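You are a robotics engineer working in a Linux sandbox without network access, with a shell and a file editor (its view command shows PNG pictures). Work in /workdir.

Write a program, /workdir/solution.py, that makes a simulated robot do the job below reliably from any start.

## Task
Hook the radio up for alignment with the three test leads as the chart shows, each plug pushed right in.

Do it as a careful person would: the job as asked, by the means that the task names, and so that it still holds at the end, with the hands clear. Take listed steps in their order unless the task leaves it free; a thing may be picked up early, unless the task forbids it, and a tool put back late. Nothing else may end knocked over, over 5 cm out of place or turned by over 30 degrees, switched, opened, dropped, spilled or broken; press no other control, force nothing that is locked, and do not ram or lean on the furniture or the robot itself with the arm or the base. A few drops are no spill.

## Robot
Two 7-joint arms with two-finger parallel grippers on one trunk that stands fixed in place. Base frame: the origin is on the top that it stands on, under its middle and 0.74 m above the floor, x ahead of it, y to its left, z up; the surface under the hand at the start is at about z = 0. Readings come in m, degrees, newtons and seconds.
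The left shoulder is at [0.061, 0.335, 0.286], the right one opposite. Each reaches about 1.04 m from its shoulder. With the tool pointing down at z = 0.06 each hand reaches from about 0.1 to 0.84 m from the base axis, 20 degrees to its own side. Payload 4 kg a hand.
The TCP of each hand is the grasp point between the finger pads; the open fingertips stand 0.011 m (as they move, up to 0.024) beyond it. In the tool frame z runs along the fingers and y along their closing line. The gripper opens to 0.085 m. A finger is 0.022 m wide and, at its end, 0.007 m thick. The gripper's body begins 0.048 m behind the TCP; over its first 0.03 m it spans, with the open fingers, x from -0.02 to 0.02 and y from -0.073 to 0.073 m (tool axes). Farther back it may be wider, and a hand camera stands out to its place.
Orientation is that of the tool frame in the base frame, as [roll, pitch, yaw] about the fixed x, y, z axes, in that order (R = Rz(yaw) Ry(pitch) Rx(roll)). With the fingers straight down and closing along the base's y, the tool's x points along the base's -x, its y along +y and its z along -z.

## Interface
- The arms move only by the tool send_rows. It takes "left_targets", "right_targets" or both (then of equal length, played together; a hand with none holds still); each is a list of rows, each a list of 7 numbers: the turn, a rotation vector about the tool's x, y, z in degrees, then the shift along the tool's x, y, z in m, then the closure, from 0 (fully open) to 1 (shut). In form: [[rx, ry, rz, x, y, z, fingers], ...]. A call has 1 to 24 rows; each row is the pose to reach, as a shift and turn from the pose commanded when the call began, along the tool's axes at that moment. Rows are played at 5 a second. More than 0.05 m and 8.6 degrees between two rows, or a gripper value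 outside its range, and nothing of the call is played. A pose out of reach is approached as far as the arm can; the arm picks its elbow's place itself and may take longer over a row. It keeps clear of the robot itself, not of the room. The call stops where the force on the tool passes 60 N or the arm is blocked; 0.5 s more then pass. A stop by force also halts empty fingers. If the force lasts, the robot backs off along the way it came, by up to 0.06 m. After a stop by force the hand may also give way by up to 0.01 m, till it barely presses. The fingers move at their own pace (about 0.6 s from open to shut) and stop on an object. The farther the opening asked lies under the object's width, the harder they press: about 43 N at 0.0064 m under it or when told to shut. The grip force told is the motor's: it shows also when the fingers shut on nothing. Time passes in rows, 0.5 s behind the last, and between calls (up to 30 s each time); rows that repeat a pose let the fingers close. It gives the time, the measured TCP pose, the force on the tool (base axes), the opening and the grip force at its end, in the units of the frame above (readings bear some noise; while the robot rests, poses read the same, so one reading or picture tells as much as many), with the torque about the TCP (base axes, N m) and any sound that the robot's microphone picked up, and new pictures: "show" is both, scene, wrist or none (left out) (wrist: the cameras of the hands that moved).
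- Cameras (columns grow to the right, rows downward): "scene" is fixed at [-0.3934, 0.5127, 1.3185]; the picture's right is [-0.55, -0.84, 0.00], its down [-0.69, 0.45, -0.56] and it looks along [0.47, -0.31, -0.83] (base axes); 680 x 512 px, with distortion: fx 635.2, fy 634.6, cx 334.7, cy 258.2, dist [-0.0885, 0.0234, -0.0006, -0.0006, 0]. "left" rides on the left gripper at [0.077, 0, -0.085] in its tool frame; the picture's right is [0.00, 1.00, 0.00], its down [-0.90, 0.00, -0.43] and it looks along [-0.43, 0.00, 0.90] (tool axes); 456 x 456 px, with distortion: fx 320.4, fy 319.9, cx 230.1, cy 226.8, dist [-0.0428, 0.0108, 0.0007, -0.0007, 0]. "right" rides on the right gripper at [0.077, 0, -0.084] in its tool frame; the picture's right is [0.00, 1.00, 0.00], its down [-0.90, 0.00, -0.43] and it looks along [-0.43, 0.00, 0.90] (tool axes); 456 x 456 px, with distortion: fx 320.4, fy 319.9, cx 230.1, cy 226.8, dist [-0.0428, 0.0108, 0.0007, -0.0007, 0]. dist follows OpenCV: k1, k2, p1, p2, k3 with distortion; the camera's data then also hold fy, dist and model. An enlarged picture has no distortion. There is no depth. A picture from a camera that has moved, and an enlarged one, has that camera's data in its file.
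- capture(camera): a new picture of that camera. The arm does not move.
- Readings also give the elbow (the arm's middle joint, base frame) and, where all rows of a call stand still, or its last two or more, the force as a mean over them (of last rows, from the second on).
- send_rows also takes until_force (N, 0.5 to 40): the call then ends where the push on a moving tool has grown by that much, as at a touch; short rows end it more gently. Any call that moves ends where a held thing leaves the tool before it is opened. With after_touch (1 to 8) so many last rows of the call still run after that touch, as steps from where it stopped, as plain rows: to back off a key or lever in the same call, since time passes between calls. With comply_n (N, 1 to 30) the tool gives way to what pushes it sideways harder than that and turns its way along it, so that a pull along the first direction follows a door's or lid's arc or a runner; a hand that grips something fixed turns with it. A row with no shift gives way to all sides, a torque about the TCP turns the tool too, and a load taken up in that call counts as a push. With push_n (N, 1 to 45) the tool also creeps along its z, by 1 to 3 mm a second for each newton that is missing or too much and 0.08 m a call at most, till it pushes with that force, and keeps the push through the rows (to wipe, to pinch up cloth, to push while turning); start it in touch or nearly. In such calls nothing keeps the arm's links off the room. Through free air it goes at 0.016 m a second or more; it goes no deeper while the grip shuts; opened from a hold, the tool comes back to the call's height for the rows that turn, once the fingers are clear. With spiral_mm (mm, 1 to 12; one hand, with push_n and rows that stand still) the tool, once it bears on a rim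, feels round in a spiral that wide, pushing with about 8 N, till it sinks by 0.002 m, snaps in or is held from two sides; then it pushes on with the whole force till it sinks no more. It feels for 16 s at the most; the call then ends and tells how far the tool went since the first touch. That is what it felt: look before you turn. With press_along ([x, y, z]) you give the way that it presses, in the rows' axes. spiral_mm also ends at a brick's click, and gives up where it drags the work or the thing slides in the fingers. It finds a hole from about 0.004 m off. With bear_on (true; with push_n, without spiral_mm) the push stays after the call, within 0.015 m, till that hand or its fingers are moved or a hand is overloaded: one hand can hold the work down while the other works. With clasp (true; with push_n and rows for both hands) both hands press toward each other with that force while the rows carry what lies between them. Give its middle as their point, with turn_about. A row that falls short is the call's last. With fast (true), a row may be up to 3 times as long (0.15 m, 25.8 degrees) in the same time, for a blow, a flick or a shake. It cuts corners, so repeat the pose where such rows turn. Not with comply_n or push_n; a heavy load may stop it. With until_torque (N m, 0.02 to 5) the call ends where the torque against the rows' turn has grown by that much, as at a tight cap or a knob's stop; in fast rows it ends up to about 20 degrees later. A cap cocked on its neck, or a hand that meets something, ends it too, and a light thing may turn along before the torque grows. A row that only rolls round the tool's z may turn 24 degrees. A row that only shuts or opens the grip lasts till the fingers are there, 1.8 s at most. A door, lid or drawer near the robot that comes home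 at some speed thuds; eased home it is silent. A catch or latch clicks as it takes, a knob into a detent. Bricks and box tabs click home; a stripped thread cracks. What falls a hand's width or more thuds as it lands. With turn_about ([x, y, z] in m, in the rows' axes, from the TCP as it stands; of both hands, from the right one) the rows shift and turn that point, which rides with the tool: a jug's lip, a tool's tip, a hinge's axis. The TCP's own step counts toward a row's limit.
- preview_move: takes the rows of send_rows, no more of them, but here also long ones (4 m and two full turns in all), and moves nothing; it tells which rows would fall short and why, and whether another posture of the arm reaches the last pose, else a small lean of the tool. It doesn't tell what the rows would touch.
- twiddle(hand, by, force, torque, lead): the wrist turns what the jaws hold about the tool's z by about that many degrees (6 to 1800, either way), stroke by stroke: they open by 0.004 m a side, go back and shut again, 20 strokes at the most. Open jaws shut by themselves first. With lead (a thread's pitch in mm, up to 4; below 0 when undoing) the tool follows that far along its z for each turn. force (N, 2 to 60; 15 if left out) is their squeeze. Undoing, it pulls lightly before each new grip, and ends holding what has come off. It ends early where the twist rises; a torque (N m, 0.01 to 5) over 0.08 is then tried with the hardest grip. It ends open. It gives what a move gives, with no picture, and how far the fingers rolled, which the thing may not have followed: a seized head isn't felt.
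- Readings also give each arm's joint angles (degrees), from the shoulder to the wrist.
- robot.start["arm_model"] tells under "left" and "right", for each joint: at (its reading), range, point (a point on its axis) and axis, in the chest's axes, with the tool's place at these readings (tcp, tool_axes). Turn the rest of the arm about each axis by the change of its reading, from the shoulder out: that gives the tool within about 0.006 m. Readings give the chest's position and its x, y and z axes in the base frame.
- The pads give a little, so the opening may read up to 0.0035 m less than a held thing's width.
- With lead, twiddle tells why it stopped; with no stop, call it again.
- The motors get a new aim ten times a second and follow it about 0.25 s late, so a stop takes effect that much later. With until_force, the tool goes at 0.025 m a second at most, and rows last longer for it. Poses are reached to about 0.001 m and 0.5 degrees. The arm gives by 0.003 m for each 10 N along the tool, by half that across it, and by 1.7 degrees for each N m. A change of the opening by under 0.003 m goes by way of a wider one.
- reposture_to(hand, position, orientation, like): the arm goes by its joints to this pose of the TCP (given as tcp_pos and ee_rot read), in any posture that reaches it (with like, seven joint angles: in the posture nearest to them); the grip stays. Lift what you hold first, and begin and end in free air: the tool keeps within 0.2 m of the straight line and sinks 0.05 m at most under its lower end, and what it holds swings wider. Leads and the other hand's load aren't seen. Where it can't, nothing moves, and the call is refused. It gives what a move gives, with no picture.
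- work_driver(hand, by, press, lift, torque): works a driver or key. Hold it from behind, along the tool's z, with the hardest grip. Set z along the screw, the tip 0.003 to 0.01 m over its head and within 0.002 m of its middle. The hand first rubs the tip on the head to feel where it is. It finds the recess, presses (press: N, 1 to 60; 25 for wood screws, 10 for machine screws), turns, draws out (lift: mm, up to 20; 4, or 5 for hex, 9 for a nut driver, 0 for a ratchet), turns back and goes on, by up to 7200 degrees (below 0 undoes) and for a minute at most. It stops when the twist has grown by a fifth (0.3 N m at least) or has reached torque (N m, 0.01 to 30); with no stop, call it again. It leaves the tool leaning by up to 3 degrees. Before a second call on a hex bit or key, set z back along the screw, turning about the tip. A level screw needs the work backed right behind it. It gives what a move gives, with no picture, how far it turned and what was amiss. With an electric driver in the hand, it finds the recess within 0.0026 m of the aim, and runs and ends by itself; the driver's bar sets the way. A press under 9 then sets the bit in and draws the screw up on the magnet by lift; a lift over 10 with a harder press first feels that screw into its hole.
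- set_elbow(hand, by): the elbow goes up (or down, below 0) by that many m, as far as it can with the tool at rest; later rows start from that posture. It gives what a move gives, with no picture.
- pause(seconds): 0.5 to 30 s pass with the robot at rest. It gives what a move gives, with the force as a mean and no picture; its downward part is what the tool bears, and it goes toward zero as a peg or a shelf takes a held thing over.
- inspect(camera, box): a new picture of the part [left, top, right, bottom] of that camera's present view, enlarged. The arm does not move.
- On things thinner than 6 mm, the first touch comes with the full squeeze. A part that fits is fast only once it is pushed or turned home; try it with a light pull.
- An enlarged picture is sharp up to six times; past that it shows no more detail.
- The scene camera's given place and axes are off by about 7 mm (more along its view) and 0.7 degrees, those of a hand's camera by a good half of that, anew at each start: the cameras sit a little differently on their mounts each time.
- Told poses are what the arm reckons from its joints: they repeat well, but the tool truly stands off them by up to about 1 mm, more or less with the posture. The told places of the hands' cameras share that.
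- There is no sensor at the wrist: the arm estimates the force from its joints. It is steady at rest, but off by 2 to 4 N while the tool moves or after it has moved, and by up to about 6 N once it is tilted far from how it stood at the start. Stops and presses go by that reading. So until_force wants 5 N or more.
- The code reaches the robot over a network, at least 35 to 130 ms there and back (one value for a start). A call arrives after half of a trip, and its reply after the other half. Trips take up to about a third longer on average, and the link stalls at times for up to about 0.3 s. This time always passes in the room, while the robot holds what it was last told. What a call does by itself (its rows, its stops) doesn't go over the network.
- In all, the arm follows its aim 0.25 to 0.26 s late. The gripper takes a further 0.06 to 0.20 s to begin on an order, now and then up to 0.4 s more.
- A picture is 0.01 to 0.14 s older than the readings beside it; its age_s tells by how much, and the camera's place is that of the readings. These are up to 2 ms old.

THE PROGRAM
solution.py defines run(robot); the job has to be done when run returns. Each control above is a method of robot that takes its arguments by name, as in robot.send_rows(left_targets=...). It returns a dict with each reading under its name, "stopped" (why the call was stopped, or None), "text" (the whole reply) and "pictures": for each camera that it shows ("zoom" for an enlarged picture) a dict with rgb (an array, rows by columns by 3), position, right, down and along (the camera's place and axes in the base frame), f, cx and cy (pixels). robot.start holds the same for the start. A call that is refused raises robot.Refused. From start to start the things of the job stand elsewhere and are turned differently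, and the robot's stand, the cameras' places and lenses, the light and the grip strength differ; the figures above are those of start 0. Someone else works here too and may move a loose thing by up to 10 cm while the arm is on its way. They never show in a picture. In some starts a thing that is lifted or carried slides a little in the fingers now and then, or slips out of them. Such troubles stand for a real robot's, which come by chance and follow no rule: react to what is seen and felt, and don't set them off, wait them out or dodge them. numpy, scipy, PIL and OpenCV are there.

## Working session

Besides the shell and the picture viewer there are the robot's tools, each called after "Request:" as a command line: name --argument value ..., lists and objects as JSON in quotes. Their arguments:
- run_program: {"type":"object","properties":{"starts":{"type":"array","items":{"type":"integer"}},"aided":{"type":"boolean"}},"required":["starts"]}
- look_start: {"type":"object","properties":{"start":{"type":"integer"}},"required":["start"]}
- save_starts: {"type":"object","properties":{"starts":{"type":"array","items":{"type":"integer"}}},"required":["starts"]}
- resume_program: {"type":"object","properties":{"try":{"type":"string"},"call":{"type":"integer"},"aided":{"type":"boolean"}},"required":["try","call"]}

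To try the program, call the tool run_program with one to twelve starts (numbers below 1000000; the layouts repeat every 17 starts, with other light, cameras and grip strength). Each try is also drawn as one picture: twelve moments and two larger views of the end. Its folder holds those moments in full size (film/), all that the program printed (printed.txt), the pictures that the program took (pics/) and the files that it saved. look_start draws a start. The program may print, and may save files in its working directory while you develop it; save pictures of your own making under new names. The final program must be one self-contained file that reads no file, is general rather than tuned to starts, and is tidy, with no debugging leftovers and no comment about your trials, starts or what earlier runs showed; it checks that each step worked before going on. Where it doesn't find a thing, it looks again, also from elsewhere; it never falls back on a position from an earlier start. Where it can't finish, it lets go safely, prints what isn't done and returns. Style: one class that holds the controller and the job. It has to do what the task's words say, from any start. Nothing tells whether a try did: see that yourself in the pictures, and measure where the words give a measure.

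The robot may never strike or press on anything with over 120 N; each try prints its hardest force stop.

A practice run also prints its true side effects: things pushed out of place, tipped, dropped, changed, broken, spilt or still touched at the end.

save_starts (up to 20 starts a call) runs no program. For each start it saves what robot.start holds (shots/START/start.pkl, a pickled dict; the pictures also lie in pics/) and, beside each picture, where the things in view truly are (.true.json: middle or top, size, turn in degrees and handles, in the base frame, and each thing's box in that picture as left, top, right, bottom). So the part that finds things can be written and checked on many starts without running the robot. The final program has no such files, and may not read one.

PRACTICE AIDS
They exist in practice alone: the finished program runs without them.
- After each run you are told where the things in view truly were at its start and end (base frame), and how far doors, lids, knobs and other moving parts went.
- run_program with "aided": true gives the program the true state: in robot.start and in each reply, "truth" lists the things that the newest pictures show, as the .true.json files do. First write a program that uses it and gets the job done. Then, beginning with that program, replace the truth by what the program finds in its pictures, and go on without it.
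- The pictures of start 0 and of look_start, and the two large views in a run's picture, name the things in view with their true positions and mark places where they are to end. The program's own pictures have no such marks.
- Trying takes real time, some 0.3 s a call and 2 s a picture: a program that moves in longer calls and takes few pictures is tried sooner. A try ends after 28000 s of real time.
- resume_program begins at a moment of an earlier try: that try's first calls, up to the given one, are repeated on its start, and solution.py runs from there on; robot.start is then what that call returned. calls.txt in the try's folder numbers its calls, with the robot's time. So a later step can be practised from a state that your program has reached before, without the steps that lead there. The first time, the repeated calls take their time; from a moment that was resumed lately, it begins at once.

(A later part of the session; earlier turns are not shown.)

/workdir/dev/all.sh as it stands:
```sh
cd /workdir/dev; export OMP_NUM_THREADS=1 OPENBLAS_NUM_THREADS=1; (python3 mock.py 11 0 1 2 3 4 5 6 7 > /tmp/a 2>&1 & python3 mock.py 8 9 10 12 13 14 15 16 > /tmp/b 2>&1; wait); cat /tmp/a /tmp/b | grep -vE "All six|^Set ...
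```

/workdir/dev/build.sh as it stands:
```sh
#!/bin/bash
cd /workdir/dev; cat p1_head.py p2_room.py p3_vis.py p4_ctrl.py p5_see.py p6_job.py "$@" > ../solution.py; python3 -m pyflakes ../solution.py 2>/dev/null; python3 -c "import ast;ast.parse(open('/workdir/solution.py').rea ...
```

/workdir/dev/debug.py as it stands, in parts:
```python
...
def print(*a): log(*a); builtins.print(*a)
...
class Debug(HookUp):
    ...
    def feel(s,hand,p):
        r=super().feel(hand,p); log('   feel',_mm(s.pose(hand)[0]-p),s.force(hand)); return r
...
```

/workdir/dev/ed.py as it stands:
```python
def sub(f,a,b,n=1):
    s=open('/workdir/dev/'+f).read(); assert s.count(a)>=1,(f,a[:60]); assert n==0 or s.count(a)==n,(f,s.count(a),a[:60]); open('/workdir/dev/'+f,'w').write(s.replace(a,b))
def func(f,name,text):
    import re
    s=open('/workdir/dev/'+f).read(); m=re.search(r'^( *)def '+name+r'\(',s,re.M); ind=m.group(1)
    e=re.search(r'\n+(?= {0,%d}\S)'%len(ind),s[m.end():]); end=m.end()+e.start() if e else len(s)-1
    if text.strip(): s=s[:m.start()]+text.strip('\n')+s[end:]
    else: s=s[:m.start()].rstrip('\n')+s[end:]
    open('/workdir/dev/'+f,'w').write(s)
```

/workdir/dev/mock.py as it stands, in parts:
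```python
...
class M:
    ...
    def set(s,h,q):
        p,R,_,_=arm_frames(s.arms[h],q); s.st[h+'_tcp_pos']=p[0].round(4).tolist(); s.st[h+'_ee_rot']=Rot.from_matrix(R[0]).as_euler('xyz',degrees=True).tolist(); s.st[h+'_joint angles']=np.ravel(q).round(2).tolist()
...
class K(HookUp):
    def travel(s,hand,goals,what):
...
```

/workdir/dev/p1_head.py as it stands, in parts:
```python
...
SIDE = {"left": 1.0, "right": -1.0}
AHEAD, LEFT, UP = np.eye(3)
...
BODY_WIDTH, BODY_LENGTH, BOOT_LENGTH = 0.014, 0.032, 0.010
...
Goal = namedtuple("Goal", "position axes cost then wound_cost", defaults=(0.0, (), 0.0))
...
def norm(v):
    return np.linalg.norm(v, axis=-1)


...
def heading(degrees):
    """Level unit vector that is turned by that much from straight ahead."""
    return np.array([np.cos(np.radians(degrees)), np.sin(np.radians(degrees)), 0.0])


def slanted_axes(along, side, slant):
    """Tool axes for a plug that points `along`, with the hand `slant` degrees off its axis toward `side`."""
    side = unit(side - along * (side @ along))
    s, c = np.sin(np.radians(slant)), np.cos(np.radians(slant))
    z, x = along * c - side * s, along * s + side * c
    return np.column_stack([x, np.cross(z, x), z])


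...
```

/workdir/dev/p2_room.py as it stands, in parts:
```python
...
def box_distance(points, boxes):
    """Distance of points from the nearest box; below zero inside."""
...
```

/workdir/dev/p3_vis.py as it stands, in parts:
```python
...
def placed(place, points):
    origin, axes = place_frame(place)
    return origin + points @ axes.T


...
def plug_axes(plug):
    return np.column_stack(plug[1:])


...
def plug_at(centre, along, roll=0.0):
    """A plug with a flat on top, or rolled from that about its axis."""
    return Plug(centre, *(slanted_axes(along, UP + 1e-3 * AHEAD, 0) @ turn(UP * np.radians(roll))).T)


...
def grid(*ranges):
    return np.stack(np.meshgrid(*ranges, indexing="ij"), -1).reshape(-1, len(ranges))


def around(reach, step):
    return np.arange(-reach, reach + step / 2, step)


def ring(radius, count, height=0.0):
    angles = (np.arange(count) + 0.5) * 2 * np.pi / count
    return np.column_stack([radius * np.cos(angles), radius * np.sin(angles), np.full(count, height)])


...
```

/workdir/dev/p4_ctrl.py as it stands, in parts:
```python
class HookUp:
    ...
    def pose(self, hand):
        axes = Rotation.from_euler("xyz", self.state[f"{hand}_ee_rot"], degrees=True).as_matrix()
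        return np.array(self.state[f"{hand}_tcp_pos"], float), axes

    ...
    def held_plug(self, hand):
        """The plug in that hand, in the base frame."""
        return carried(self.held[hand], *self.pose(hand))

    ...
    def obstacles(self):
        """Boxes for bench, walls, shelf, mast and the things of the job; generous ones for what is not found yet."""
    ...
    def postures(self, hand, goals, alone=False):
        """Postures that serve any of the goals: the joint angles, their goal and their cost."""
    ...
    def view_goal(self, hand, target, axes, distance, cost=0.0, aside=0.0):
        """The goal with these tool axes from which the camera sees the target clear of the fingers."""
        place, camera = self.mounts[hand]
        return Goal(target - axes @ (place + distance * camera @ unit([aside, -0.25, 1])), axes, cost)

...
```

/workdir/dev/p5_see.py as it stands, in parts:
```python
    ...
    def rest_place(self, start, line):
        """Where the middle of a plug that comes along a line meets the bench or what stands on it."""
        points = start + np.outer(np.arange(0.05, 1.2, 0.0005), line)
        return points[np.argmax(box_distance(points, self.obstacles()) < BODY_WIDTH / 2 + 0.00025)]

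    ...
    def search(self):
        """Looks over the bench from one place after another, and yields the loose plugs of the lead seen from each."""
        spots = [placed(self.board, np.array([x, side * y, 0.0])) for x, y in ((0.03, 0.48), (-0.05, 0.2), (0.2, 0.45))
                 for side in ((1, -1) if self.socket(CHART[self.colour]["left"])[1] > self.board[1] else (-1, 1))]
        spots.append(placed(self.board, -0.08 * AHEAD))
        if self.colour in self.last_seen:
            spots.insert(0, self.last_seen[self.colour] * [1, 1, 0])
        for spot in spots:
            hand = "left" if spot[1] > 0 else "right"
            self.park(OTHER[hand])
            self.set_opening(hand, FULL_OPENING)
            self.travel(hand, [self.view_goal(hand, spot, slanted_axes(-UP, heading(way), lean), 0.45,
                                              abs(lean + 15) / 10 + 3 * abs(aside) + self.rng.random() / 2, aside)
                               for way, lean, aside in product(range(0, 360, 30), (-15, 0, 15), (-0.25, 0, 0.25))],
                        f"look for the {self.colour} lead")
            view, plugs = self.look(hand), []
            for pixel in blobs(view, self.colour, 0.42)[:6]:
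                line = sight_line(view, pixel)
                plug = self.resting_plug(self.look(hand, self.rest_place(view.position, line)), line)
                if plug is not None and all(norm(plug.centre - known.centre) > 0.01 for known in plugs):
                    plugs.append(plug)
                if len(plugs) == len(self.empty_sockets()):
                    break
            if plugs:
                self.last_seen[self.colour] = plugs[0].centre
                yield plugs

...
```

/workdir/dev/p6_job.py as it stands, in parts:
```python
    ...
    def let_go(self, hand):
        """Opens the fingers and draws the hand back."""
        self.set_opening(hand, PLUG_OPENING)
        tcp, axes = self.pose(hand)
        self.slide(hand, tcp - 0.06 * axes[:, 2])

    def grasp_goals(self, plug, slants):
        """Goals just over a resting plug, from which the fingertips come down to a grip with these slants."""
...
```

```bash
cd /workdir && cat dev/p6_job.py dev/debug.py
```

```text
    # ------------------------------------------------------------ taking a lead

    def empty_sockets(self):
        """The sockets that still wait for a plug of the lead, by the side that they are on."""
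        return {side: name for side, name in CHART[self.colour].items() if name not in self.seated}

    def anchor(self, hand):
        """Where the other end of the lead is held or plugged in; None if it is loose."""
        if self.held[OTHER[hand]] is not None:
            return self.held_plug(OTHER[hand]).centre
        for name in CHART[self.colour].values():
            if name in self.seated:
                return self.socket(name) + UP * BODY_LENGTH / 2
        return None

    def grips_well(self, hand):
        """Whether the plug can be pushed in as it sits in the fingers."""
        grip = self.held[hand]
        return 12 < grip_slant(grip) < 52 and (grip.centre - grip_place(grip_slant(grip), 0)) @ grip.top > 0.001

    def close_on(self, hand, plug):
        """Shuts the fingers on the plug and checks by their opening that they have its body."""
        self.set_opening(hand, 0.0)
        if not self.has_body(hand):
            self.let_go(hand)
            raise Setback(f"the {hand} hand missed the {self.colour} plug")
        tcp, axes = self.pose(hand)
        along = unit(plug.along @ axes * [1, 0, 1])
        self.held[hand] = Plug((plug.centre - tcp) @ axes * [1, 0, 1], np.cross(LEFT, along), LEFT, along)

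    def let_go(self, hand):
        """Opens the fingers and draws the hand back."""
        self.set_opening(hand, PLUG_OPENING)
        tcp, axes = self.pose(hand)
        self.slide(hand, tcp - 0.06 * axes[:, 2])

    def grasp_goals(self, plug, slants):
        """Goals just over a resting plug, from which the fingertips come down to a grip with these slants."""
        goals = []
        floor = plug.centre[2] - box_distance(plug.centre, self.obstacles())
        lying = abs(plug.along[2]) < 0.35
        top = plug_at(plug.centre, plug.along).top
        rolls, skews = ((0,), (0, -12, 12, -24, 24)) if lying else (range(-180, 180, 30), (0,))
        for slant, roll, skew in product(slants, rolls, skews):
            along = turn(UP * np.radians(skew)) @ plug.along
            axes = slanted_axes(along, turn(along * np.radians(roll)) @ top, slant)
            grip = plug.centre - axes @ grip_place(slant, 0.0062)
            lowest = grip[2] + axes[2, 2] * FINGERTIP - abs(axes[2, 0]) * 0.011
            if lying:
                grip[2] += np.clip(floor + 0.0008 - lowest, -0.003, 0.0)
            back = unit(UP - axes[:, 2])
            cost = abs(slant - 35) / 10 + abs(skew) / 6 + abs(roll) / 90 * (1 - abs(plug.along[2]))
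            goals.append(Goal(grip + 0.05 * back, axes, cost, (grip, grip + 0.05 * back + 0.03 * UP), 1.5))
        return goals

    def choose_plug(self):
        """The hand, the plug and the slants for the best grip on a loose plug of the lead."""
        for plugs in self.search():
            middle = np.mean([plug.centre for plug in plugs], 0)
            for slants in (SLANTS, SLANTS + STEEP_SLANTS):
                options = []
                for plug, hand in product(plugs, HANDS):
                    if SIDE[hand] * plug.centre[1] > -0.3:
                        self.set_opening(hand, PLUG_OPENING)
                        cost = self.postures(hand, self.grasp_goals(plug, slants))[2].min(initial=np.inf)
                        cost -= 5 * SIDE[hand] * np.clip(plug.centre[1], -0.2, 0.2)
                        # The bend that a lead has from lying decides which way its slack tends to fall in the end.
                        falls_ahead = SIDE[hand] * np.cross(plug.along, middle - plug.centre)[2] > 0
                        options.append((cost - 10 * falls_ahead, hand, plug))
                cost, hand, plug = min(options, key=lambda option: option[0])
                if np.isfinite(cost):
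                    return hand, plug, slants
        raise Setback(f"no {self.colour} plug is found where a hand can grip it")

    def pick_up(self):
        """Finds a loose plug of the lead and takes it off whatever it lies on."""
        hand, plug, slants = self.choose_plug()
        self.park(OTHER[hand])
        for _ in range(4):
            goal = self.travel(hand, self.grasp_goals(plug, slants), f"the {self.colour} plug")
            before, plug = plug, self.look_again(hand, plug)
            if norm(plug.centre - before.centre) < 0.008 and plug.along @ before.along > 0.99:
                break
        else:
            raise Setback(f"the {self.colour} plug does not stay in place")
        shift = plug.centre - before.centre
        if self.feel(hand, goal.then[0] + shift) > 0.004:
            self.slide(hand, goal.position)
            raise Setback(f"something is in the way of the grip on the {self.colour} plug")
        self.close_on(hand, plug)
        self.slide(hand, goal.then[1] + shift, pace=0.015)

    def lead_middle(self, colour):
        return np.mean([self.socket(name) for name in CHART[colour].values()], 0)

    def first_hand(self):
        """The hand on whose side the lead's sockets are. It plugs in first, as the other has room to lean back."""
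        return "left" if self.lead_middle(self.colour)[1] > 0 else "right"

    def hang(self, hand):
        """Lifts the held plug until the other one hangs free, and brings that over the instruments."""
        def goals_over(spots, ways, wound_cost):
            return [Goal(np.array([*spot, HANG_HEIGHT]) + 0.04 * heading(SIDE[hand] * way),
                         slanted_axes(-UP, heading(SIDE[hand] * way), lean),
                         cost + abs(lean - 20) / 40 + abs(way - 105) / 100, (), wound_cost)
                    for (spot, cost), way, lean in product(spots, ways, (5, 20, 35))]

        self.park(OTHER[hand])
        here = self.held_plug(hand).centre
        spots = [(spot, 15 * norm(spot - here[:2])) for spot in grid((0.2, 0.26, 0.32), here[1] + around(0.1, 0.05))]
        if here[2] < HANG_HEIGHT - 0.1:
            self.travel(hand, goals_over(spots, range(30, 300, 40), 1.0), "lift the lead")
        if self.joints(hand)[6] > WOUND_WRIST:
            self.travel(hand, goals_over(spots, range(0, 130, 30), 20.0), "unwind its wrist")
        spots, target = [], self.socket(CHART[self.colour][OTHER[hand]])[1]
        for x, y in product((0.22, 0.26, 0.3), around(0.1, 0.05)):
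            room = box_distance(np.array([x, target + y, HANG_HEIGHT - HANG_DROP]), self.arches())
            spots.append(((x, target + y), 12 * abs(y) + 10 * abs(x - 0.26) + 60 * max(0.08 - room, 0)))
        self.travel(hand, goals_over(spots, range(45, 130, 15), 20.0), "offer the lead")

    def hand_over(self, giver):
        """Lets the other hand take the plug that hangs from the giver's."""
        hand = OTHER[giver]
        favourite = 45 if hand == self.first_hand() else 80
        self.hang(giver)
        self.set_opening(hand, 0.06)
        tcp, axes = self.pose(giver)
        target = tcp - 0.04 * unit(axes[:, 0] * [1, 1, 0]) - HANG_DROP * UP
        self.travel(hand, [self.view_goal(hand, target, slanted_axes(-UP, heading(SIDE[hand] * way), lean), 0.27,
                                          abs(way - favourite) / 30 + abs(lean - 40) / 20)
                           for way, lean in product(range(-15, 120, 15), (30, 40, 50))], "watch the hanging plug")
        plug, goals = self.hanging_plug(hand, target, 0.24, 0.008), []
        for way in range(-30, 140, 15):
            axes = slanted_axes(plug.along, heading(SIDE[hand] * way), 35)
            grip = plug.centre - axes @ grip_place(35, 0.009)
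            goals.append(Goal(grip - 0.05 * axes[:, 2], axes, abs(way - favourite) / 40, (grip,), 20.0))
        goal = self.travel(hand, goals, "the hanging plug")
        plug = self.hanging_plug(hand, plug.centre, 0.11, 0.002)
        self.slide(hand, plug.centre - goal.axes @ grip_place(35, 0.009), pace=0.012)
        self.close_on(hand, plug)
        self.travel(giver, [Goal(plug.centre + [x, SIDE[giver] * y, z], slanted_axes(-UP, heading(SIDE[giver] * way), 30),
                                 abs(way - 60) / 60 + 10 * (z - y))
                            for x, y, z, way in product((-0.04, 0.02), (0.12, 0.18), (0.08, 0.15), range(15, 120, 15))],
                    "bring its plug down")

    def drape(self, hand, name):
        """Draws the lead out ahead of its seated plug, so that its slack falls away from the robot."""
        anchor, goals = self.anchor(hand), []
        side = np.sign(self.socket(name)[1] - anchor[1])
        for ahead, aside, way, lean in product((0.1, 0.14, 0.18), (0.1, 0.14), range(60, 160, 15), (15, 30)):
            axes = slanted_axes(-UP, heading(SIDE[hand] * way), lean)
            goals.append(Goal(anchor + [ahead, side * aside, 0.1], axes, abs(way - 120) / 50 + 30 * (0.18 - ahead)))
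        self.travel(hand, goals, "lay out the slack")

    def lay_down(self, hand):
        """Puts the held plug down where it can be taken with a good grip again, and lets go."""
        here, anchor, grip = self.held_plug(hand).centre, self.anchor(hand), self.held[hand]
        if anchor is None:
            spots = placed(self.board, grid((-0.03, 0.05), SIDE[hand] * np.array([0.42, 0.5]), [0.0]))
        else:
            spots = anchor + grid((-0.08, 0.025, 0.06), (-0.15, -0.1, -0.05, 0.05, 0.1, 0.15), [0.0])
        rests = [self.rest_place(np.r_[spot[:2], 0.2], -UP) for spot in spots]
        plugs = [plug_at(rest, heading(way)) for rest, way in product(rests, range(90, 271, 45))]
        plugs = [plug for plug in plugs if np.ptp(box_distance(plug.centre + ring(0.02, 8), self.obstacles())) < 0.001]
        _, which, _ = self.postures(hand, [self.grasp_goals(plug._replace(centre=plug.centre + 0.003 * UP), (35,))[0]
                                           for plug in plugs])
        goals = []
        for plug in (plugs[k] for k in set(which)):
            axes = plug_axes(plug) @ plug_axes(grip).T
            down = plug.centre - axes @ grip.centre + 0.008 * UP
            goals.append(Goal(down + 0.04 * UP, axes, 5 * norm(plug.centre - here), (down,)))
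        self.feel(hand, self.travel(hand, goals, "lay the plug down").then[0] - 0.007 * UP)
        self.last_seen[self.colour] = self.pose(hand)[0]
        self.let_go(hand)

    # ------------------------------------------------------------ plugging in

    def socket_goals(self, hand, name, favourite):
        """Goals that hold the plug upright just over the socket, the hand leaning the favourite way if it can."""
        grip, goals = self.held[hand], []
        for way in range(-60, 170, 10):
            axes = slanted_axes(-UP, heading(SIDE[hand] * way), grip_slant(grip))
            home = self.socket(name) + UP * BODY_LENGTH / 2 - axes @ grip.centre
            over = home + UP * (PIN_LENGTH[self.colour] + 0.02)
            home[2] = max(home[2], PANEL_HEIGHT + 0.001 - axes[2] @ [0.011, 0, FINGERTIP])
            cost = abs(way - favourite) / 40 + max(15 - way, 0) / 15
            goals.append(Goal(over, axes, cost, (home, home - 0.06 * axes[:, 2])))
        return goals

    def stand_by(self, hand, name, claimed):
        """Brings the hand to where it sees the socket from the side, clear of a posture that the other arm needs.

        It stays far out to its own side, so that the cable has little slack to catch on the fingers.
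        """
        target, arm = self.socket(name) + 0.02 * UP, self.arms[OTHER[hand]]
        centres, radii = arm_balls(arm, claimed, tool_balls(PLUG_OPENING))
        crosswise, tool, goals = arm_frames(arm, claimed)[1][0, :, 1], tool_balls(self.width(hand)), []
        ends, distances = ([], (0.37, 0.43)) if self.held[hand] is None else ([target, self.anchor(hand)], (0.25, 0.29, 0.33))
        for way, lean, distance, aside in product(range(0, 115, 15), (20, 35, 50), distances, (-0.35, 0, 0.35)):
            goal = self.view_goal(hand, target, slanted_axes(-UP, heading(SIDE[hand] * way), lean), distance, aside=aside)
            room = ball_gap(goal.position + tool[:, :3] @ goal.axes.T, tool[:, 3], centres[0], radii)
            if room > 0.025 and all(norm(goal.position - end) < LEAD_SPAN for end in ends):
                sideways = abs(unit(goal.position + goal.axes @ self.mounts[hand][0] - target) @ crosswise)
                outward = min(SIDE[hand] * (goal.position - target)[1], 0.2)
                goals.append(goal._replace(cost=40 * max(0.05 - room, 0) - 15 * outward - 5 * sideways))
        self.travel(hand, goals, f"watch {name}")

    def withdraw(self, hand):
        """Takes the hand off a seated plug and out to its own side, away from the cable."""
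        self.let_go(hand)
        tcp, axes = self.pose(hand)
        self.travel(hand, [Goal(tcp + [x, SIDE[hand] * y, z], axes, -20 * y)
                           for x, y, z in product((0.0, 0.04, 0.08), (0.04, 0.08, 0.12), (0.08, 0.14))], "withdraw")

    def set_over(self, hand, place):
        """Holds the plug upright with the tip of its pin at that place."""
        for _ in range(4):
            plug, tip, (tcp, axes) = self.held_plug(hand), self.pin_tip(hand), self.pose(hand)
            if norm((tip - place) * [1, 1, 0.4]) < 0.0007 and plug.along[2] < -0.9998:
                break
            righting = turn(np.cross(plug.along, -UP))
            self.slide(hand, place + righting @ (tcp - tip), righting @ axes, 0.006)

    def push_home(self, hand, mouth):
        """Pushes the plug straight down as far as it goes and eases off again. Tells whether it snapped."""
        start, rest = self.pose(hand)[0], self.force(hand)[2]
        gap = self.pin_tip(hand)[2] - mouth[2]
        depth = gap + PIN_LENGTH[self.colour]
        sent, sunk, snapped = 0.0, 0.0, False
        step = max(gap, -0.002) + 0.005
        while step > 0.0005 and sent < depth + 0.02:
            count = int(np.ceil(step / 0.0015))
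            reply = self.send(hand, -UP * step * np.minimum(np.arange(1, count + 3) / count, 1)[:, None])
            snapped |= "snap" in reply["text"]
            sent += step
            sunk, push = start[2] - self.pose(hand)[0][2], self.force(hand)[2] - rest
            if reply["stopped"] or (push > 9 and not snapped and not self.has_entered(hand, mouth)):
                break
            step = min(0.015, max(depth - sunk - 0.002, 0) + 0.0003 * (24 - push)) if push < 21 else 0
        self.send(hand, UP * np.linspace(0, max(sent - sunk, 0), 5)[1:, None])
        return snapped

    def has_entered(self, hand, mouth):
        """Looks whether the pin has gone into the socket, rather than the plug having given way in the fingers."""
        return (self.sight_grip(hand) and self.pin_tip(hand)[2] < mouth[2] - 0.0035
                and self.held_plug(hand).along[2] < -0.96)

    def seat(self, hand, mouth, snapped):
        """Lets go of a plug that has entered and looks whether it is right in; pushes it further if it is not."""
        home = mouth + UP * BODY_LENGTH / 2
        for _ in range(3):
            plug = self.held_plug(hand)
            self.set_opening(hand, PLUG_OPENING)
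            guesses = [plug._replace(centre=home + height * UP) for height in (0, 0.02)]
            plug, fit = see_plug(self.look(hand, home, 0.09), self.colour, guesses, (0.001, 0.002, 0.01, 0.03, 0.03, 0.1))
            if (plug.centre[2] - home[2] < (0.003 if snapped else 0.0012)) if fit > 0.35 else snapped:
                return True
            if fit < 0.35:
                break
            self.slide(hand, plug.centre - self.pose(hand)[1] @ grip_place(35, 0.009) + 0.003 * UP, pace=0.006)
            self.close_on(hand, plug)
            snapped |= self.push_home(hand, mouth)
        return False

    def comes_off(self, hand, rest):
        """Lifts the plug off its socket with a light pull. If it holds in there, sets it back and says no."""
        start = self.pose(hand)[0]
        for rise in (0.008, 0.02, PIN_LENGTH[self.colour] + 0.015):
            self.slide(hand, start + rise * UP, pace=0.004)
            if rest - self.force(hand)[2] > 6:
                self.slide(hand, start, pace=0.003)
                return False
        return True

    def insert(self, hand, name):
        """Aims the held plug at the socket under it and pushes, till its pin is in. Tells whether it is right in."""
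        for offset in (0, 0, 0.0025, -0.0025, 0.005, -0.005):
            aim = self.sight_plug(hand, name)
            if not aim or not self.grips_well(hand):
                break
            self.set_over(hand, aim.mouth + 0.007 * UP)
            mouth = (self.sight_plug(hand, name, aim) or aim).mouth
            self.set_over(hand, mouth + 0.005 * UP + offset * self.held_plug(hand).top)
            rest = self.force(hand)[2]
            snapped = self.push_home(hand, mouth)
            if snapped or self.has_entered(hand, mouth) or not self.comes_off(hand, rest):
                return self.seat(hand, mouth, snapped)
        self.slide(hand, self.pose(hand)[0] + 0.06 * UP)
        raise Setback(f"the {self.colour} plug does not go into {name}")

    def plug_in(self, hand, name, favourite):
        """Brings the held plug to its socket, with the other hand watching, pushes it home and lets go."""
        if len(self.empty_sockets()) == 1:
            with suppress(Setback):
                self.drape(hand, name)
        q, _, cost = self.postures(hand, self.socket_goals(hand, name, favourite), alone=True)
        if not len(q):
            raise Setback(f"the {hand} hand cannot reach {name}")
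        self.stand_by(OTHER[hand], name, q[np.argmin(cost + norm(q - self.joints(hand)) / 100)])
        self.follow_instrument(OTHER[hand], name)
        self.travel(hand, self.socket_goals(hand, name, favourite), name)
        if self.insert(hand, name):
            self.seated.add(name)
        self.withdraw(hand)

    # ------------------------------------------------------------ the job

    def holders(self):
        """The hands that have hold of the lead. A hand that has lost it is opened."""
        for hand in HANDS:
            if self.held[hand] is not None:
                self.last_seen[self.colour] = self.pose(hand)[0]
                if not self.has_body(hand):
                    self.wait(1)
                if self.width(hand) < 0.0015:
                    self.set_opening(hand, PLUG_OPENING)
        return [hand for hand in HANDS if self.held[hand] is not None]

    def next_step(self, setbacks):
        """Does what the lead needs next, whatever state the steps before have left it in."""
        holders, empty = self.holders(), self.empty_sockets()
        if not holders:
            return self.pick_up()
        if len(holders) < len(empty):
            return self.hand_over(holders[0])
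        for hand in holders:
            if not (self.sight_grip(hand) and self.grips_well(hand)):
                return self.let_go(hand) if len(holders) == 2 else self.lay_down(hand)
        hand, ways = (self.first_hand(), (50, 20, 80)) if len(holders) == 2 else (holders[0], (110, 80, 40))
        return self.plug_in(hand, empty.get(hand) or empty[OTHER[hand]], ways[setbacks % 3])

    def connect(self, colour):
        """Works on one lead until both its plugs are in; puts it down if that does not come about."""
        self.colour, setbacks = colour, 0
        for _ in range(20):
            if not self.empty_sockets() or setbacks > 6:
                break
            try:
                self.next_step(setbacks)
            except Setback as setback:
                setbacks += 1
                print(f"Setback: {setback}.")
        for hand in self.holders():
            try:
                self.lay_down(hand)
            except Setback:
                self.set_opening(hand, FULL_OPENING)

    def run(self):
        try:
            self.survey()
            for colour in 2 * sorted(CHART, key=lambda colour: -abs(self.lead_middle(colour)[1])):
                self.connect(colour)
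            for hand in HANDS:
                self.park(hand)
        except Setback as setback:
            print(f"Stopped: {setback}.")
        missing = [f"{colour} plug in {name}" for colour, ends in CHART.items() for name in ends.values()
                   if name not in self.seated]
        print("Not done: " + ", ".join(missing) if missing else "All six plugs are in.")


def run(robot):
    HookUp(robot).run()


import builtins, pickle, time
def log(*a):
    with open('log.txt','a') as f: builtins.print(*a,file=f)
def print(*a): log(*a); builtins.print(*a)
np.set_printoptions(suppress=True,precision=3,linewidth=200)
def _wrap(name,show):
    f=globals()[name]
    def g(*a,**k):
        r=f(*a,**k); log('     ',name,show(r,*a)); return r
    globals()[name]=g
_mm=lambda v:(v*1000).round(1)
_wrap('see_fingers',lambda r,*a:r if r is None else _mm(r))
_wrap('locate',lambda r,*a:f'{r[0]} {r[1]:.2f}')
_wrap('see_plug',lambda r,*a:f'{_mm(r[0].centre)} {r[0].along.round(2)} {r[1]:.2f}')
_wrap('see_gripped',lambda r,v,c,p:f'{_mm((r[0].centre-p.centre)@plug_axes(p))} sw {np.degrees(r[0].along@p.top):.1f} {r[2]:.2f}')
_wrap('see_socket',lambda r,v,m,*a:r if r is None else _mm(r-m))
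_wrap('see_over_socket',lambda r,o,s,c,p,_,m:r and f'd {_mm((r[0].centre-p.centre)@plug_axes(p))} sw {np.degrees(r[0].along@p.top):.1f} tip {_mm((r[0].centre+r[0].along*(.016+PIN_LENGTH[c])-r[1])@plug_axes(p))}')
LIMIT=700
class Cut(Exception): pass
class Spy:
    def __init__(s,r): s.r=r; s.n=0; s.start=r.start; s.Refused=r.Refused; s.truth=None; s.wall={}
    def __getattr__(s,k):
        def f(**a):
            s.n+=1
            t0=time.time()
            try: rep=getattr(s.r,k)(**a); w=s.wall.setdefault(k,[0,0]); w[0]+=1; w[1]=round(w[1]+time.time()-t0,1)
            except s.Refused as e: log('   ! refused',k,str(e)[:150]); raise
            if k=='inspect': s.truth=rep.get('truth')
            elif 'heard' in rep['text'] or rep['stopped']: log('   !',s.n,rep['time'],rep['stopped'],rep.get('heard'),rep['left_width'],rep['right_width'])
            if k=='send_rows' and ('short' in rep['text'] or 'reach' in rep['text']): log('   ! text',s.n,[l[:200] for l in rep['text'].splitlines() if 'short' in l or 'reach' in l])
            if k=='send_rows' and max(norm(np.array(rep[h+'_ft_force'])) for h in HANDS)>9: log('    F',s.n,rep['left_ft_force'],rep['right_ft_force'])
            if rep.get('time',0)>LIMIT: raise Cut
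            return rep
        return f
class Debug(HookUp):
    def look(s,hand,target=None,span=.11):
        import sys
        v=super().look(hand,target,span); tag=sys._getframe(1).f_code.co_name
        pickle.dump(dict(view=tuple(v._replace(rgb=np.uint8(v.rgb))),truth=s.robot.truth,cam=hand,colour=s.colour,places=s.places,board=s.board,chart=s.chart,mounts=s.mounts,seated=s.seated,opening=s.opening,held={h:None if g is None else tuple(g) for h,g in s.held.items()},target=target,st={k:v for k,v in s.state.items() if k.startswith(('left','right','time'))}),open(f'd{s.robot.n:03d}_{tag}_{hand}.pkl','wb'))
        log('    look',s.robot.n,tag,hand,[(t['centre'],t['tilt']) for t in s.robot.truth or [] if t['name']==f'{s.colour} plug'] if target is not None else '')
        return v
    def travel(s,hand,goals,what):
        t=time.process_time(); n=s.robot.n; g=super().travel(hand,goals,what); A=s.pose(hand)[1]
        log(f"  #{n} {s.state['time']} {hand} {what} {s.pose(hand)[0]} way {SIDE[hand]*np.degrees(np.arctan2(A[1,0],A[0,0])):.0f} q {s.joints(hand).round().astype(int)} w {s.width(hand)} cpu {time.process_time()-t:.1f}"); return g
    def push_home(s,hand,mouth):
        r=super().push_home(hand,mouth); log('   push',r,_mm(s.held_plug(hand).centre-mouth)); return r
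    def feel(s,hand,p):
        r=super().feel(hand,p); log('   feel',_mm(s.pose(hand)[0]-p),s.force(hand)); return r
    def note_held(s,hand,plug):
        super().note_held(hand,plug); g=s.held[hand]; log('      held',hand,f'slant {grip_slant(g):.1f}',_mm((g.centre-grip_place(grip_slant(g),0))@plug_axes(g)))
    def next_step(s,k):
        log(f' STEP after call {s.robot.n}',s.colour); pickle.dump({k:getattr(s,k) for k in ('opening','mounts','board','chart','places','seated','colour','last_seen')}|{'first':{'arm_model':s.robot.start['arm_model'],'pictures':{h:{**s.robot.start['pictures'][h],'rgb':[0]*456} for h in HANDS}},'held':{h:None if g is None else tuple(g) for h,g in s.held.items()}},open(f's{s.robot.n:03d}.pkl','wb'))
        if k>3: raise Cut
        return super().next_step(k)
def resumed(robot,path):
    import re
    first=pickle.load(open('/workdir/shots/0/start.pkl','rb')); d=pickle.load(open('/workdir/runs/'+path,'rb'))
    spy=Spy(robot); spy.start={**first,**d.pop('first',{}),**{k:v for k,v in robot.start.items() if k!='pictures'}}; spy.n=int(re.findall(r'\d+',path)[-1])
    s=Debug(spy); s.__dict__.update(d); s.held={h:None if g is None else Plug(*g) for h,g in s.held.items()}
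    return s
def run(robot):
    t=time.time(); s=Debug(Spy(robot))
    try: s.run()
    except Cut: print('CUT')
    log('wall',round(time.time()-t),s.robot.wall,'cpu',time.process_time())
```

```bash
cd /workdir && sed -n 115,145p dev/p3_vis.py; cat dev/mock.py dev/ed.py dev/rep.py dev/t2.py; cat dev/brief.sh; ls runs
```

```text
    """Corners of a plug's eight-sided body (32), boot (16) and pin (16). The pin points along z."""
    radius, half, pin = BODY_WIDTH / 2 / np.cos(np.pi / 8), BODY_LENGTH / 2, PIN_RADIUS[colour]
    rings = [(radius - 0.0004, half), (radius, half - 0.0004), (radius, 0.001 - half), (radius - 0.001, -half),
             (0.0045, -half), (0.0032, -half - BOOT_LENGTH), (pin, half), (pin, half + PIN_LENGTH[colour])]
    return np.vstack([ring(size, 8, height) for size, height in rings])


def plug_outline(view, corners):
    """Outline of what shows of a plug's colour: its body, less the boot or the pin where that stands in front."""
    body = outline(view, corners, slice(32))
    rear, front = corners[32:40].mean(0), corners[48:56].mean(0)
    level = (view.position - rear) @ unit(front - rear)
    if 0 < level < BODY_LENGTH:
        return body
    cover = outline(view, corners, slice(32, 48) if level <= 0 else slice(48, 64), 40)
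    on_body, on_cover = project(view, body[0] @ corners), project(view, cover[0] @ corners)
    free = ((on_body[:, None] - on_cover) * cover[1]).sum(2).max(1) > 0
    over = ((on_cover[:, None] - on_body) * body[1]).sum(2).max(1) < 0
    return np.vstack([body[0][free], cover[0][over]]), np.vstack([body[1][free], -cover[1][over]])


def plug_creases(view, corners):
    """Points on the long edges between the faces of a plug that are in view, with normals to their darker side."""
    front, rear, one = corners[8:16], corners[16:24], np.eye(len(corners))
    facing = np.argsort(-unit(front - front.mean(0)) @ (view.position - front.mean(0)))[:2]
    share = np.linspace(0.1, 0.9, 14)[:, None, None]
    weights = (1 - share) * one[8 + facing] + share * one[16 + facing]
    normals = unit((project(view, front) - project(view, rear))[facing, ::-1] * [1, -1])
    pixels, step = project(view, weights @ corners), 0.0015 * scale_at(view, corners[0]) * normals
    fall = np.nansum(sample(view.rgb, pixels - step) - sample(view.rgb, pixels + step), (0, 2))
    return np.vstack(weights), np.tile(normals * np.where(fall < 0, -1, 1)[:, None], (len(share), 1))
import sys,pickle,json,time,numpy as np
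exec(compile(''.join(open(f'/workdir/dev/{_f}.py').read() for _f in 'p1_head p2_room p3_vis p4_ctrl p5_see p6_job'.split()),'/workdir/solution.py','exec'))
np.set_printoptions(suppress=True,precision=3,linewidth=200)
Rot=Rotation; V='-v' in sys.argv
class M:
    class Refused(Exception): pass
    def __init__(s,i):
        s.start=pickle.load(open(f'/workdir/shots/{i%17}/start.pkl','rb')); s.arms={h:read_arm(s.start,h) for h in HANDS}; s.st=dict(s.start)
        th={}
        for c in ['scene','left','right']:
            for t in json.load(open(f'/workdir/shots/{i%17}/pics/000_{c}.true.json'))['things']: th[(t['name'],tuple(t['centre']))]=t
        s.T=list(th.values()); s.st['text']='snap'; s.st['stopped']=None
    def set(s,h,q):
        p,R,_,_=arm_frames(s.arms[h],q); s.st[h+'_tcp_pos']=p[0].round(4).tolist(); s.st[h+'_ee_rot']=Rot.from_matrix(R[0]).as_euler('xyz',degrees=True).tolist(); s.st[h+'_joint angles']=np.ravel(q).round(2).tolist()
    def send_rows(s,**k):
        for h in HANDS:
            if h+'_targets' in k:
                r=np.array(k[h+'_targets']); q=np.array(s.st[h+'_joint angles']); p,R,_,_=arm_frames(s.arms[h],q)
                d=np.diff(np.vstack([np.zeros(7),r]),axis=0); assert len(r)<=24 and norm(d[:,3:6]).max()<.05 and norm(d[:,:3]).max()<8.6,(len(r),norm(d[:,3:6]).max(),norm(d[:,:3]).max())
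                T,ok=arm_follow(s.arms[h],q,(p+r[:,3:6]@R[0].T)[None],(R[0]@Rot.from_rotvec(r[:,:3],degrees=True).as_matrix())[None]); s.set(h,T[0,-1]); s.st[h+'_width']=max(.014,.085*(1-r[-1,6])); s.st['time']=round(s.st['time']+len(r)/5+.6,1)
                if joint_room(s.arms[h],T).min()<1: print('   LIMIT')
        return s.st
    def reposture_to(s,hand,position,orientation,like): s.rp=True; s.set(hand,np.array(like)); s.st['time']+=3; return s.st
    def pause(s,**k): return s.st
class K(HookUp):
    def travel(s,hand,goals,what):
        s.robot.rp=False
        try: g=super().travel(hand,goals,what)
        except Setback: s.note.append('NOWAY:'+what); raise
        A=s.pose(hand)[1]; way=SIDE[hand]*np.degrees(np.arctan2(A[1,0],A[0,0]))
        if s.robot.rp and s.held[hand] is not None: s.note.append('*'+what[:4])
        if V: print(f"  {s.state['time']} {hand} {what} {s.pose(hand)[0]} way {way:.0f} q {s.joints(hand).round().astype(int)}")
        if what in SOCKETS or what.startswith(('offer','the hanging','watch ','lay')) and 'the hanging' not in what[2:]: s.note.append(f"{what.replace('watch ','w')[:5]}{way:.0f}"+(f"/{abs(s.pose(hand)[0][1]-s.socket(what[6:])[1])*100:.0f},{s.pose(hand)[0][2]*100:.0f}" if what[6:] in SOCKETS else ''))
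        return g
    def survey(s):
        s.note=[]
        for t in s.robot.T:
            pl=np.array([*t['centre'][:2],t.get('yaw',0)+90])
            if t['name']=='hook-up chart': s.chart=np.r_[placed(pl,np.array([-.0965,0,0]))[:2],pl[2]]
            for k in INSTRUMENTS:
                if k in t['name']: s.board=np.r_[placed(pl,-LEFT*INSTRUMENTS[k][0])[:2],pl[2]]
        for k in INSTRUMENTS: s.places[k]=np.r_[placed(s.board,LEFT*INSTRUMENTS[k][0])[:2],s.board[2]]
        if s.chart is None: s.chart=s.board+[.115,0,0]
    def search(s):
        hand='right' if s.colour=='blue' else 'left'; s.park(OTHER[hand]); s.note.append('|')
        P=[plug_at(np.array(t['centre'])-heading(t['yaw']+270)*(PIN_LENGTH[s.colour]-.01)/2,heading(t['yaw']+270)) for t in s.robot.T if t['name']==s.colour+' plug']
        if len(P)<2: P=[plug_at(np.array([.25,s.board[1]+SIDE[hand]*y,.007]),-AHEAD) for y in (.45,.505)]
        s.P=P
        yield P
    def look_again(s,h,p): s.note.append('out' if SIDE[h]*p.centre[1]==max(SIDE[h]*q.centre[1] for q in s.P) else 'INNER'); return p
    def hanging_plug(s,h,t,*a): return plug_at(t,-UP)
    def sight_grip(s,h): return True
    def follow_instrument(s,*a): pass
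    def sight_plug(s,h,n,b=None): return Aim(s.socket(n),True)
    def seat(s,*a): return True
    def next_step(s,k):
        if k>2: raise KeyError
        super().next_step(k)
    def check_over(s,*a): pass
    def push_home(s,h,mouth):
        s.slide(h,s.pose(h)[0]-UP*(s.held_plug(h).centre[2]-.016-mouth[2])); return True
for i in [int(a) for a in sys.argv[1:] if a.isdigit()]:
    k=K(M(i))
    try: k.run()
    except KeyError: k.note.append('FAIL')
    print(i,f'{k.board[1]:.2f}',k.state['time'],' '.join(k.note))
def sub(f,a,b,n=1):
    s=open('/workdir/dev/'+f).read(); assert s.count(a)>=1,(f,a[:60]); assert n==0 or s.count(a)==n,(f,s.count(a),a[:60]); open('/workdir/dev/'+f,'w').write(s.replace(a,b))
def func(f,name,text):
    import re
    s=open('/workdir/dev/'+f).read(); m=re.search(r'^( *)def '+name+r'\(',s,re.M); ind=m.group(1)
    e=re.search(r'\n+(?= {0,%d}\S)'%len(ind),s[m.end():]); end=m.end()+e.start() if e else len(s)-1
    if text.strip(): s=s[:m.start()]+text.strip('\n')+s[end:]
    else: s=s[:m.start()].rstrip('\n')+s[end:]
    open('/workdir/dev/'+f,'w').write(s)
import sys
ARGS=sys.argv[1:]; sys.argv=['x']+[a for a in ARGS if a=='-v']
exec(open('/workdir/dev/mock.py').read())
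def replay(f):
    d=pickle.load(open(f,'rb')); k=K(M(0)); k.note=[]
    for n in ('colour','places','board','chart','mounts','seated','opening'): setattr(k,n,d[n])
    k.held={h:g and Plug(*g) for h,g in d['held'].items()}; k.state.update(d['st']); k.robot.st.update(d['st']); return k
exec(open('/workdir/dev/rep.py').read())
k=replay('/workdir/runs/021_start1001/d248_sight_grip_right.pkl')
P=k.postures
def post(h,g,alone=False):
    r=P(h,g,alone); print(len(g),len(r[0]),len(set(r[1]))); return r
k.postures=post
try: k.lay_down('right')
except Setback as e: print(e)
a=k.anchor('right'); print(a,k.joints('right'))
for x,y in grid((-.0,.025,.06,.085),around(.2,.04)):
    r=k.rest_place(np.r_[a[:2]+[x,y],.2],-UP)
    if np.ptp(box_distance(r+ring(.016,8),k.obstacles()))>.001: continue
    W=range(0,360,30); q,w,c=P('right',[k.grasp_goals(plug_at(r+.003*UP,heading(h)),(45,))[0] for h in W])
    print(r,{W[i]:int(q[w==i][:,6].min()) for i in set(w)})
for d in "$@"; do echo "== $d"; grep -E "^  #|Setback|Stopped|refused|push|^wall|^   ! " $d/log.txt | grep -v "None snap" | sed -E 's/ q \[.*\] w/ w/; s/ cpu [0-9.]*$//' | cut -c1-170; done
002_start1
003_start0
004_start0
005_start0
006_start0
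007_start0
008_start0
009_start0
010_start0
011_start0
012_start0
012_start11
012_start3
013_start11
014_start11
015_start11
016_start11
017_start28
018_start28
019_start19
019_start40
019_start61
019_start83
020_start102
020_start120
020_start139
020_start157
020_start175
020_start194
020_start212
020_start230
020_start250
020_start268
020_start286
020_start83
021_start1001
021_start11022
021_start12030
021_start2005
021_start3024
021_start4015
021_start500004
021_start5010
021_start6010
021_start7006
021_start8017
021_start9011
```

```bash
cd /workdir/dev && cat > /tmp/e.py <<'EOF'
exec(open('/workdir/dev/ed.py').read())
func('p6_job.py','lay_down','''
    def lay_down(self, hand):
        """Puts the held plug down where it can be taken with a good grip again, and lets go."""
        here, anchor, grip, boxes = self.held_plug(hand).centre, self.anchor(hand), self.held[hand], self.obstacles()
        if anchor is None:
            spots = placed(self.board, grid((-0.03, 0.05), SIDE[hand] * np.array([0.42, 0.5]), [0.0]))
        else:
            spots = anchor + grid((-0.08, 0.0, 0.025, 0.06, 0.085), around(0.2, 0.04), [0.0])
        rests = [self.rest_place(np.r_[spot[:2], 0.2], -UP) for spot in spots]
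        plugs = [plug_at(rest + 0.003 * UP, heading(way)) for rest, way in product(rests, range(0, 360, 30))
                 if np.abs(box_distance(rest + ring(0.016, 8), boxes) - BODY_WIDTH / 2).max() < 0.001]
        if anchor is not None:
            plugs = [plug for plug in plugs if (plug.centre - anchor) @ plug.along > 0.03]
        goals = []
        for k in set(self.postures(hand, [self.grasp_goals(plug, (45,))[0] for plug in plugs])[1]):
            axes = plug_axes(plugs[k]) @ plug_axes(grip).T
            down = plugs[k].centre - axes @ grip.centre + 0.005 * UP
            reach = 0.0 if anchor is None else (plugs[k].centre - anchor) @ plugs[k].along
            goals.append(Goal(down + 0.04 * UP, axes, 5 * norm(plugs[k].centre - here) - 15 * reach, (down,)))
        self.feel(hand, self.travel(hand, goals, "lay the plug down").then[0] - 0.007 * UP)
        self.last_seen[self.colour] = self.pose(hand)[0]
        self.let_go(hand)
''')
sub('p5_see.py','''            self.travel(hand, [self.view_goal(hand, spot, slanted_axes(-UP, heading(way), lean), 0.45,
                                              abs(lean + 15) / 10 + 3 * abs(aside) + self.rng.random() / 2, aside)
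                               for way, lean, aside in product(range(0, 360, 30), (-15, 0, 15), (-0.25, 0, 0.25))],
                        f"look for the {self.colour} lead")
''','''            goals = [self.view_goal(hand, spot, slanted_axes(-UP, heading(way), lean), 0.45,
                                    abs(lean + 15) / 10 + 3 * abs(aside) + self.rng.random() / 2, aside)
                     for way, lean, aside in product(range(0, 360, 30), (-15, 0, 15), (-0.25, 0, 0.25))]
            try:
                self.travel(hand, goals, f"look for the {self.colour} lead")
            except Setback:
                continue
''')
EOF
python3 /tmp/e.py && sed -i 's/^a=k.anchor.*/raise SystemExit/' t2.py && python3 t2.py -v; time bash all.sh | cut -c1-260
```

```text
190 42 25
25 223 25
25 235 25
  420.8 right lay the plug down [ 0.277 -0.009  0.143] way 60 q [  80   36   11   98   17   68 -139]
  1 11 -0.11 230.8 | out offer120 the h75 wIN45/19,24 IN50 lay o90 wOUT15/15,31 OUT90 | out offer90 the h45 w15 O45/19,24 15 OH10 lay o105 wSPEA30/20,26 SPEAK50 | out offer105 the h75 wRF O45/16,22 RF OU20 lay o105 wAERI45/22,26 AERIA30
  1 0 -0.11 241.6 | out offer120 the h75 wIN45/19,24 IN50 lay o90 wOUT15/15,31 OUT90 | out offer90 the h45 w15 O45/19,24 15 OH10 lay o105 wSPEA30/20,26 SPEAK60 | out offer105 the h75 wRF O45/16,23 RF OU20 lay o105 wAERI45/22,26 AERIA30
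  1 1 -0.12 234.0 | out offer120 the h75 wIN45/19,24 IN50 lay o105 wOUT15/15,31 OUT90 | out offer90 the h45 w15 O45/19,24 15 OH10 lay o105 wSPEA45/22,26 SPEAK50 | out offer105 the h75 wRF O30/17,24 RF OU20 lay o120 wAERI45/22,26 AERIA30
  1 2 0.06 235.2 | out offer120 the h75 wRF O30/17,24 RF OU20 lay o105 wAERI15/15,31 AERIA90 | out offer105 the h75 wIN45/19,24 IN20 lay o120 wOUT30/20,26 OUT60 | out offer105 the h60 wSPEA30/17,24 SPEAK20 lay o120 w15 O45/22,26 15 OH10
  1 3 -0.01 237.6 | out offer120 the h75 wIN45/19,24 IN30 lay o105 wOUT30/20,26 OUT80 | out offer120 the h75 wRF O30/17,24 RF OU20 lay o120 wAERI30/20,26 AERIA70 | out offer90 the h45 w15 O45/19,24 15 OH10 lay o105 wSPEA30/20,26 SPEAK30
  1 4 -0.01 232.4 | out offer120 the h75 wIN45/19,24 IN30 lay o105 wOUT30/20,26 OUT90 | out offer120 the h75 wRF O30/17,24 RF OU20 lay o120 wAERI30/20,26 AERIA70 | out offer90 the h45 w15 O45/19,24 15 OH10 lay o120 wSPEA30/20,26 SPEAK30
  1 5 0.01 233.2 | out offer120 the h75 wIN45/19,24 IN20 lay o105 wOUT30/20,26 OUT80 | out offer120 the h75 wRF O30/17,24 RF OU20 lay o105 wAERI30/20,26 AERIA70 | out offer90 the h45 w15 O45/19,24 15 OH10 lay o120 wSPEA30/20,26 SPEAK30
  1 6 0.12 239.6 | out offer120 the h75 wRF O45/19,24 RF OU50 lay o105 wAERI105/20,29 AERIA100 | out offer105 the h75 wIN45/19,24 IN20 lay o105 wOUT30/20,26 OUT50 | out offer105 the h75 wSPEA45/19,24 SPEAK20 lay o120 w15 O45/22,26 15 OH10
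  1 7 0.12 233.2 | out offer120 the h75 wRF O60/15,25 RF OU40 lay o105 wAERI15/15,31 AERIA100 | out offer105 the h75 wIN45/19,24 IN20 lay o120 wOUT30/20,26 OUT40 | out offer105 the h75 wSPEA45/19,24 SPEAK20 lay o120 w15 O45/22,26 15 OH10
  1 8 0.08 236.0 | out offer120 the h75 wRF O60/15,25 RF OU30 lay o105 wAERI30/20,26 AERIA80 | out offer105 the h75 wIN45/19,24 IN20 lay o105 wOUT30/20,26 OUT60 | out offer105 the h75 wSPEA45/19,24 SPEAK20 lay o120 w15 O45/27,29 15 OH10
  1 9 -0.08 237.2 | out offer120 the h75 wIN45/19,24 IN50 lay o105 wOUT15/15,30 OUT90 | out offer90 the h45 w15 O45/19,24 15 OH10 lay o105 wSPEA45/22,26 SPEAK50 | out offer105 the h75 wRF O30/17,24 RF OU20 lay o120 wAERI45/22,26 AERIA30
  1 10 -0.21 241.2 | out *offe offer120 the h75 wIN45/19,24 IN50 lay o105 wOUT15/15,31 OUT60 | out offer90 the h45 w15 O45/19,24 15 OH10 lay o105 wSPEA15/15,30 SPEAK90 | out offer90 the h45 wAERI45/19,24 AERIA20 lay o120 wRF O45/22,26 RF OU40
  1 12 -0.20 226.8 | out offer120 the h75 wIN45/19,24 IN50 lay o105 wOUT30/17,30 OUT60 | out offer75 the h45 w15 O45/19,24 15 OH10 lay o105 wSPEA30/20,26 SPEAK70 | out offer90 the h45 wAERI45/19,24 AERIA20 lay o120 wRF O30/20,26 RF OU30
  1 13 -0.00 234.4 | out offer120 the h75 wIN45/19,24 IN20 lay o105 wOUT30/20,26 OUT80 | out offer120 the h75 wRF O30/17,24 RF OU20 lay o120 wAERI30/20,26 AERIA70 | out offer90 the h45 w15 O45/19,24 15 OH10 lay o120 wSPEA30/20,26 SPEAK30
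  1 14 -0.09 233.6 | out offer120 the h75 wIN45/19,24 IN50 lay o105 wOUT15/15,31 OUT100 | out offer90 the h45 w15 O45/19,24 15 OH10 lay o105 wSPEA30/20,26 SPEAK40 | out offer105 the h75 wRF O30/17,24 RF OU20 lay o120 wAERI45/22,26 AERIA30
  1 15 -0.09 254.2 | out offer120 the h75 wIN45/19,24 IN50 lay o105 wOUT15/15,31 OUT90 | out offer90 the h45 w15 O45/19,24 15 OH10 lay o120 wSPEA45/22,26 SPEAK50 | out offer105 the h75 wRF O30/17,24 RF OU20 lay o120 wAERI45/22,26 AERIA30
  1 16 -0.08 233.0 | out offer120 the h75 wIN45/19,24 IN50 lay o105 wOUT15/15,31 OUT90 | out offer90 the h45 w15 O45/19,24 15 OH10 lay o120 wSPEA45/22,26 SPEAK50 | out offer105 the h75 wRF O30/17,24 RF OU20 lay o120 wAERI45/22,26 AERIA30
real	3m19.610s
user	6m3.667s
sys	0m10.995s
```

```bash
cd /workdir && bash dev/build.sh debug.py && python3 -c "
for s in (1001,7006,13000,14001,15002,16003,17004,18005,19006,20007,21008,22009): print(s,s%17,end='; ')"
```

```text
1528 ../solution.py
1001 15; 7006 2; 13000 12; 14001 10; 15002 8; 16003 6; 17004 4; 18005 2; 19006 0; 20007 15; 21008 13; 22009 11; 
```

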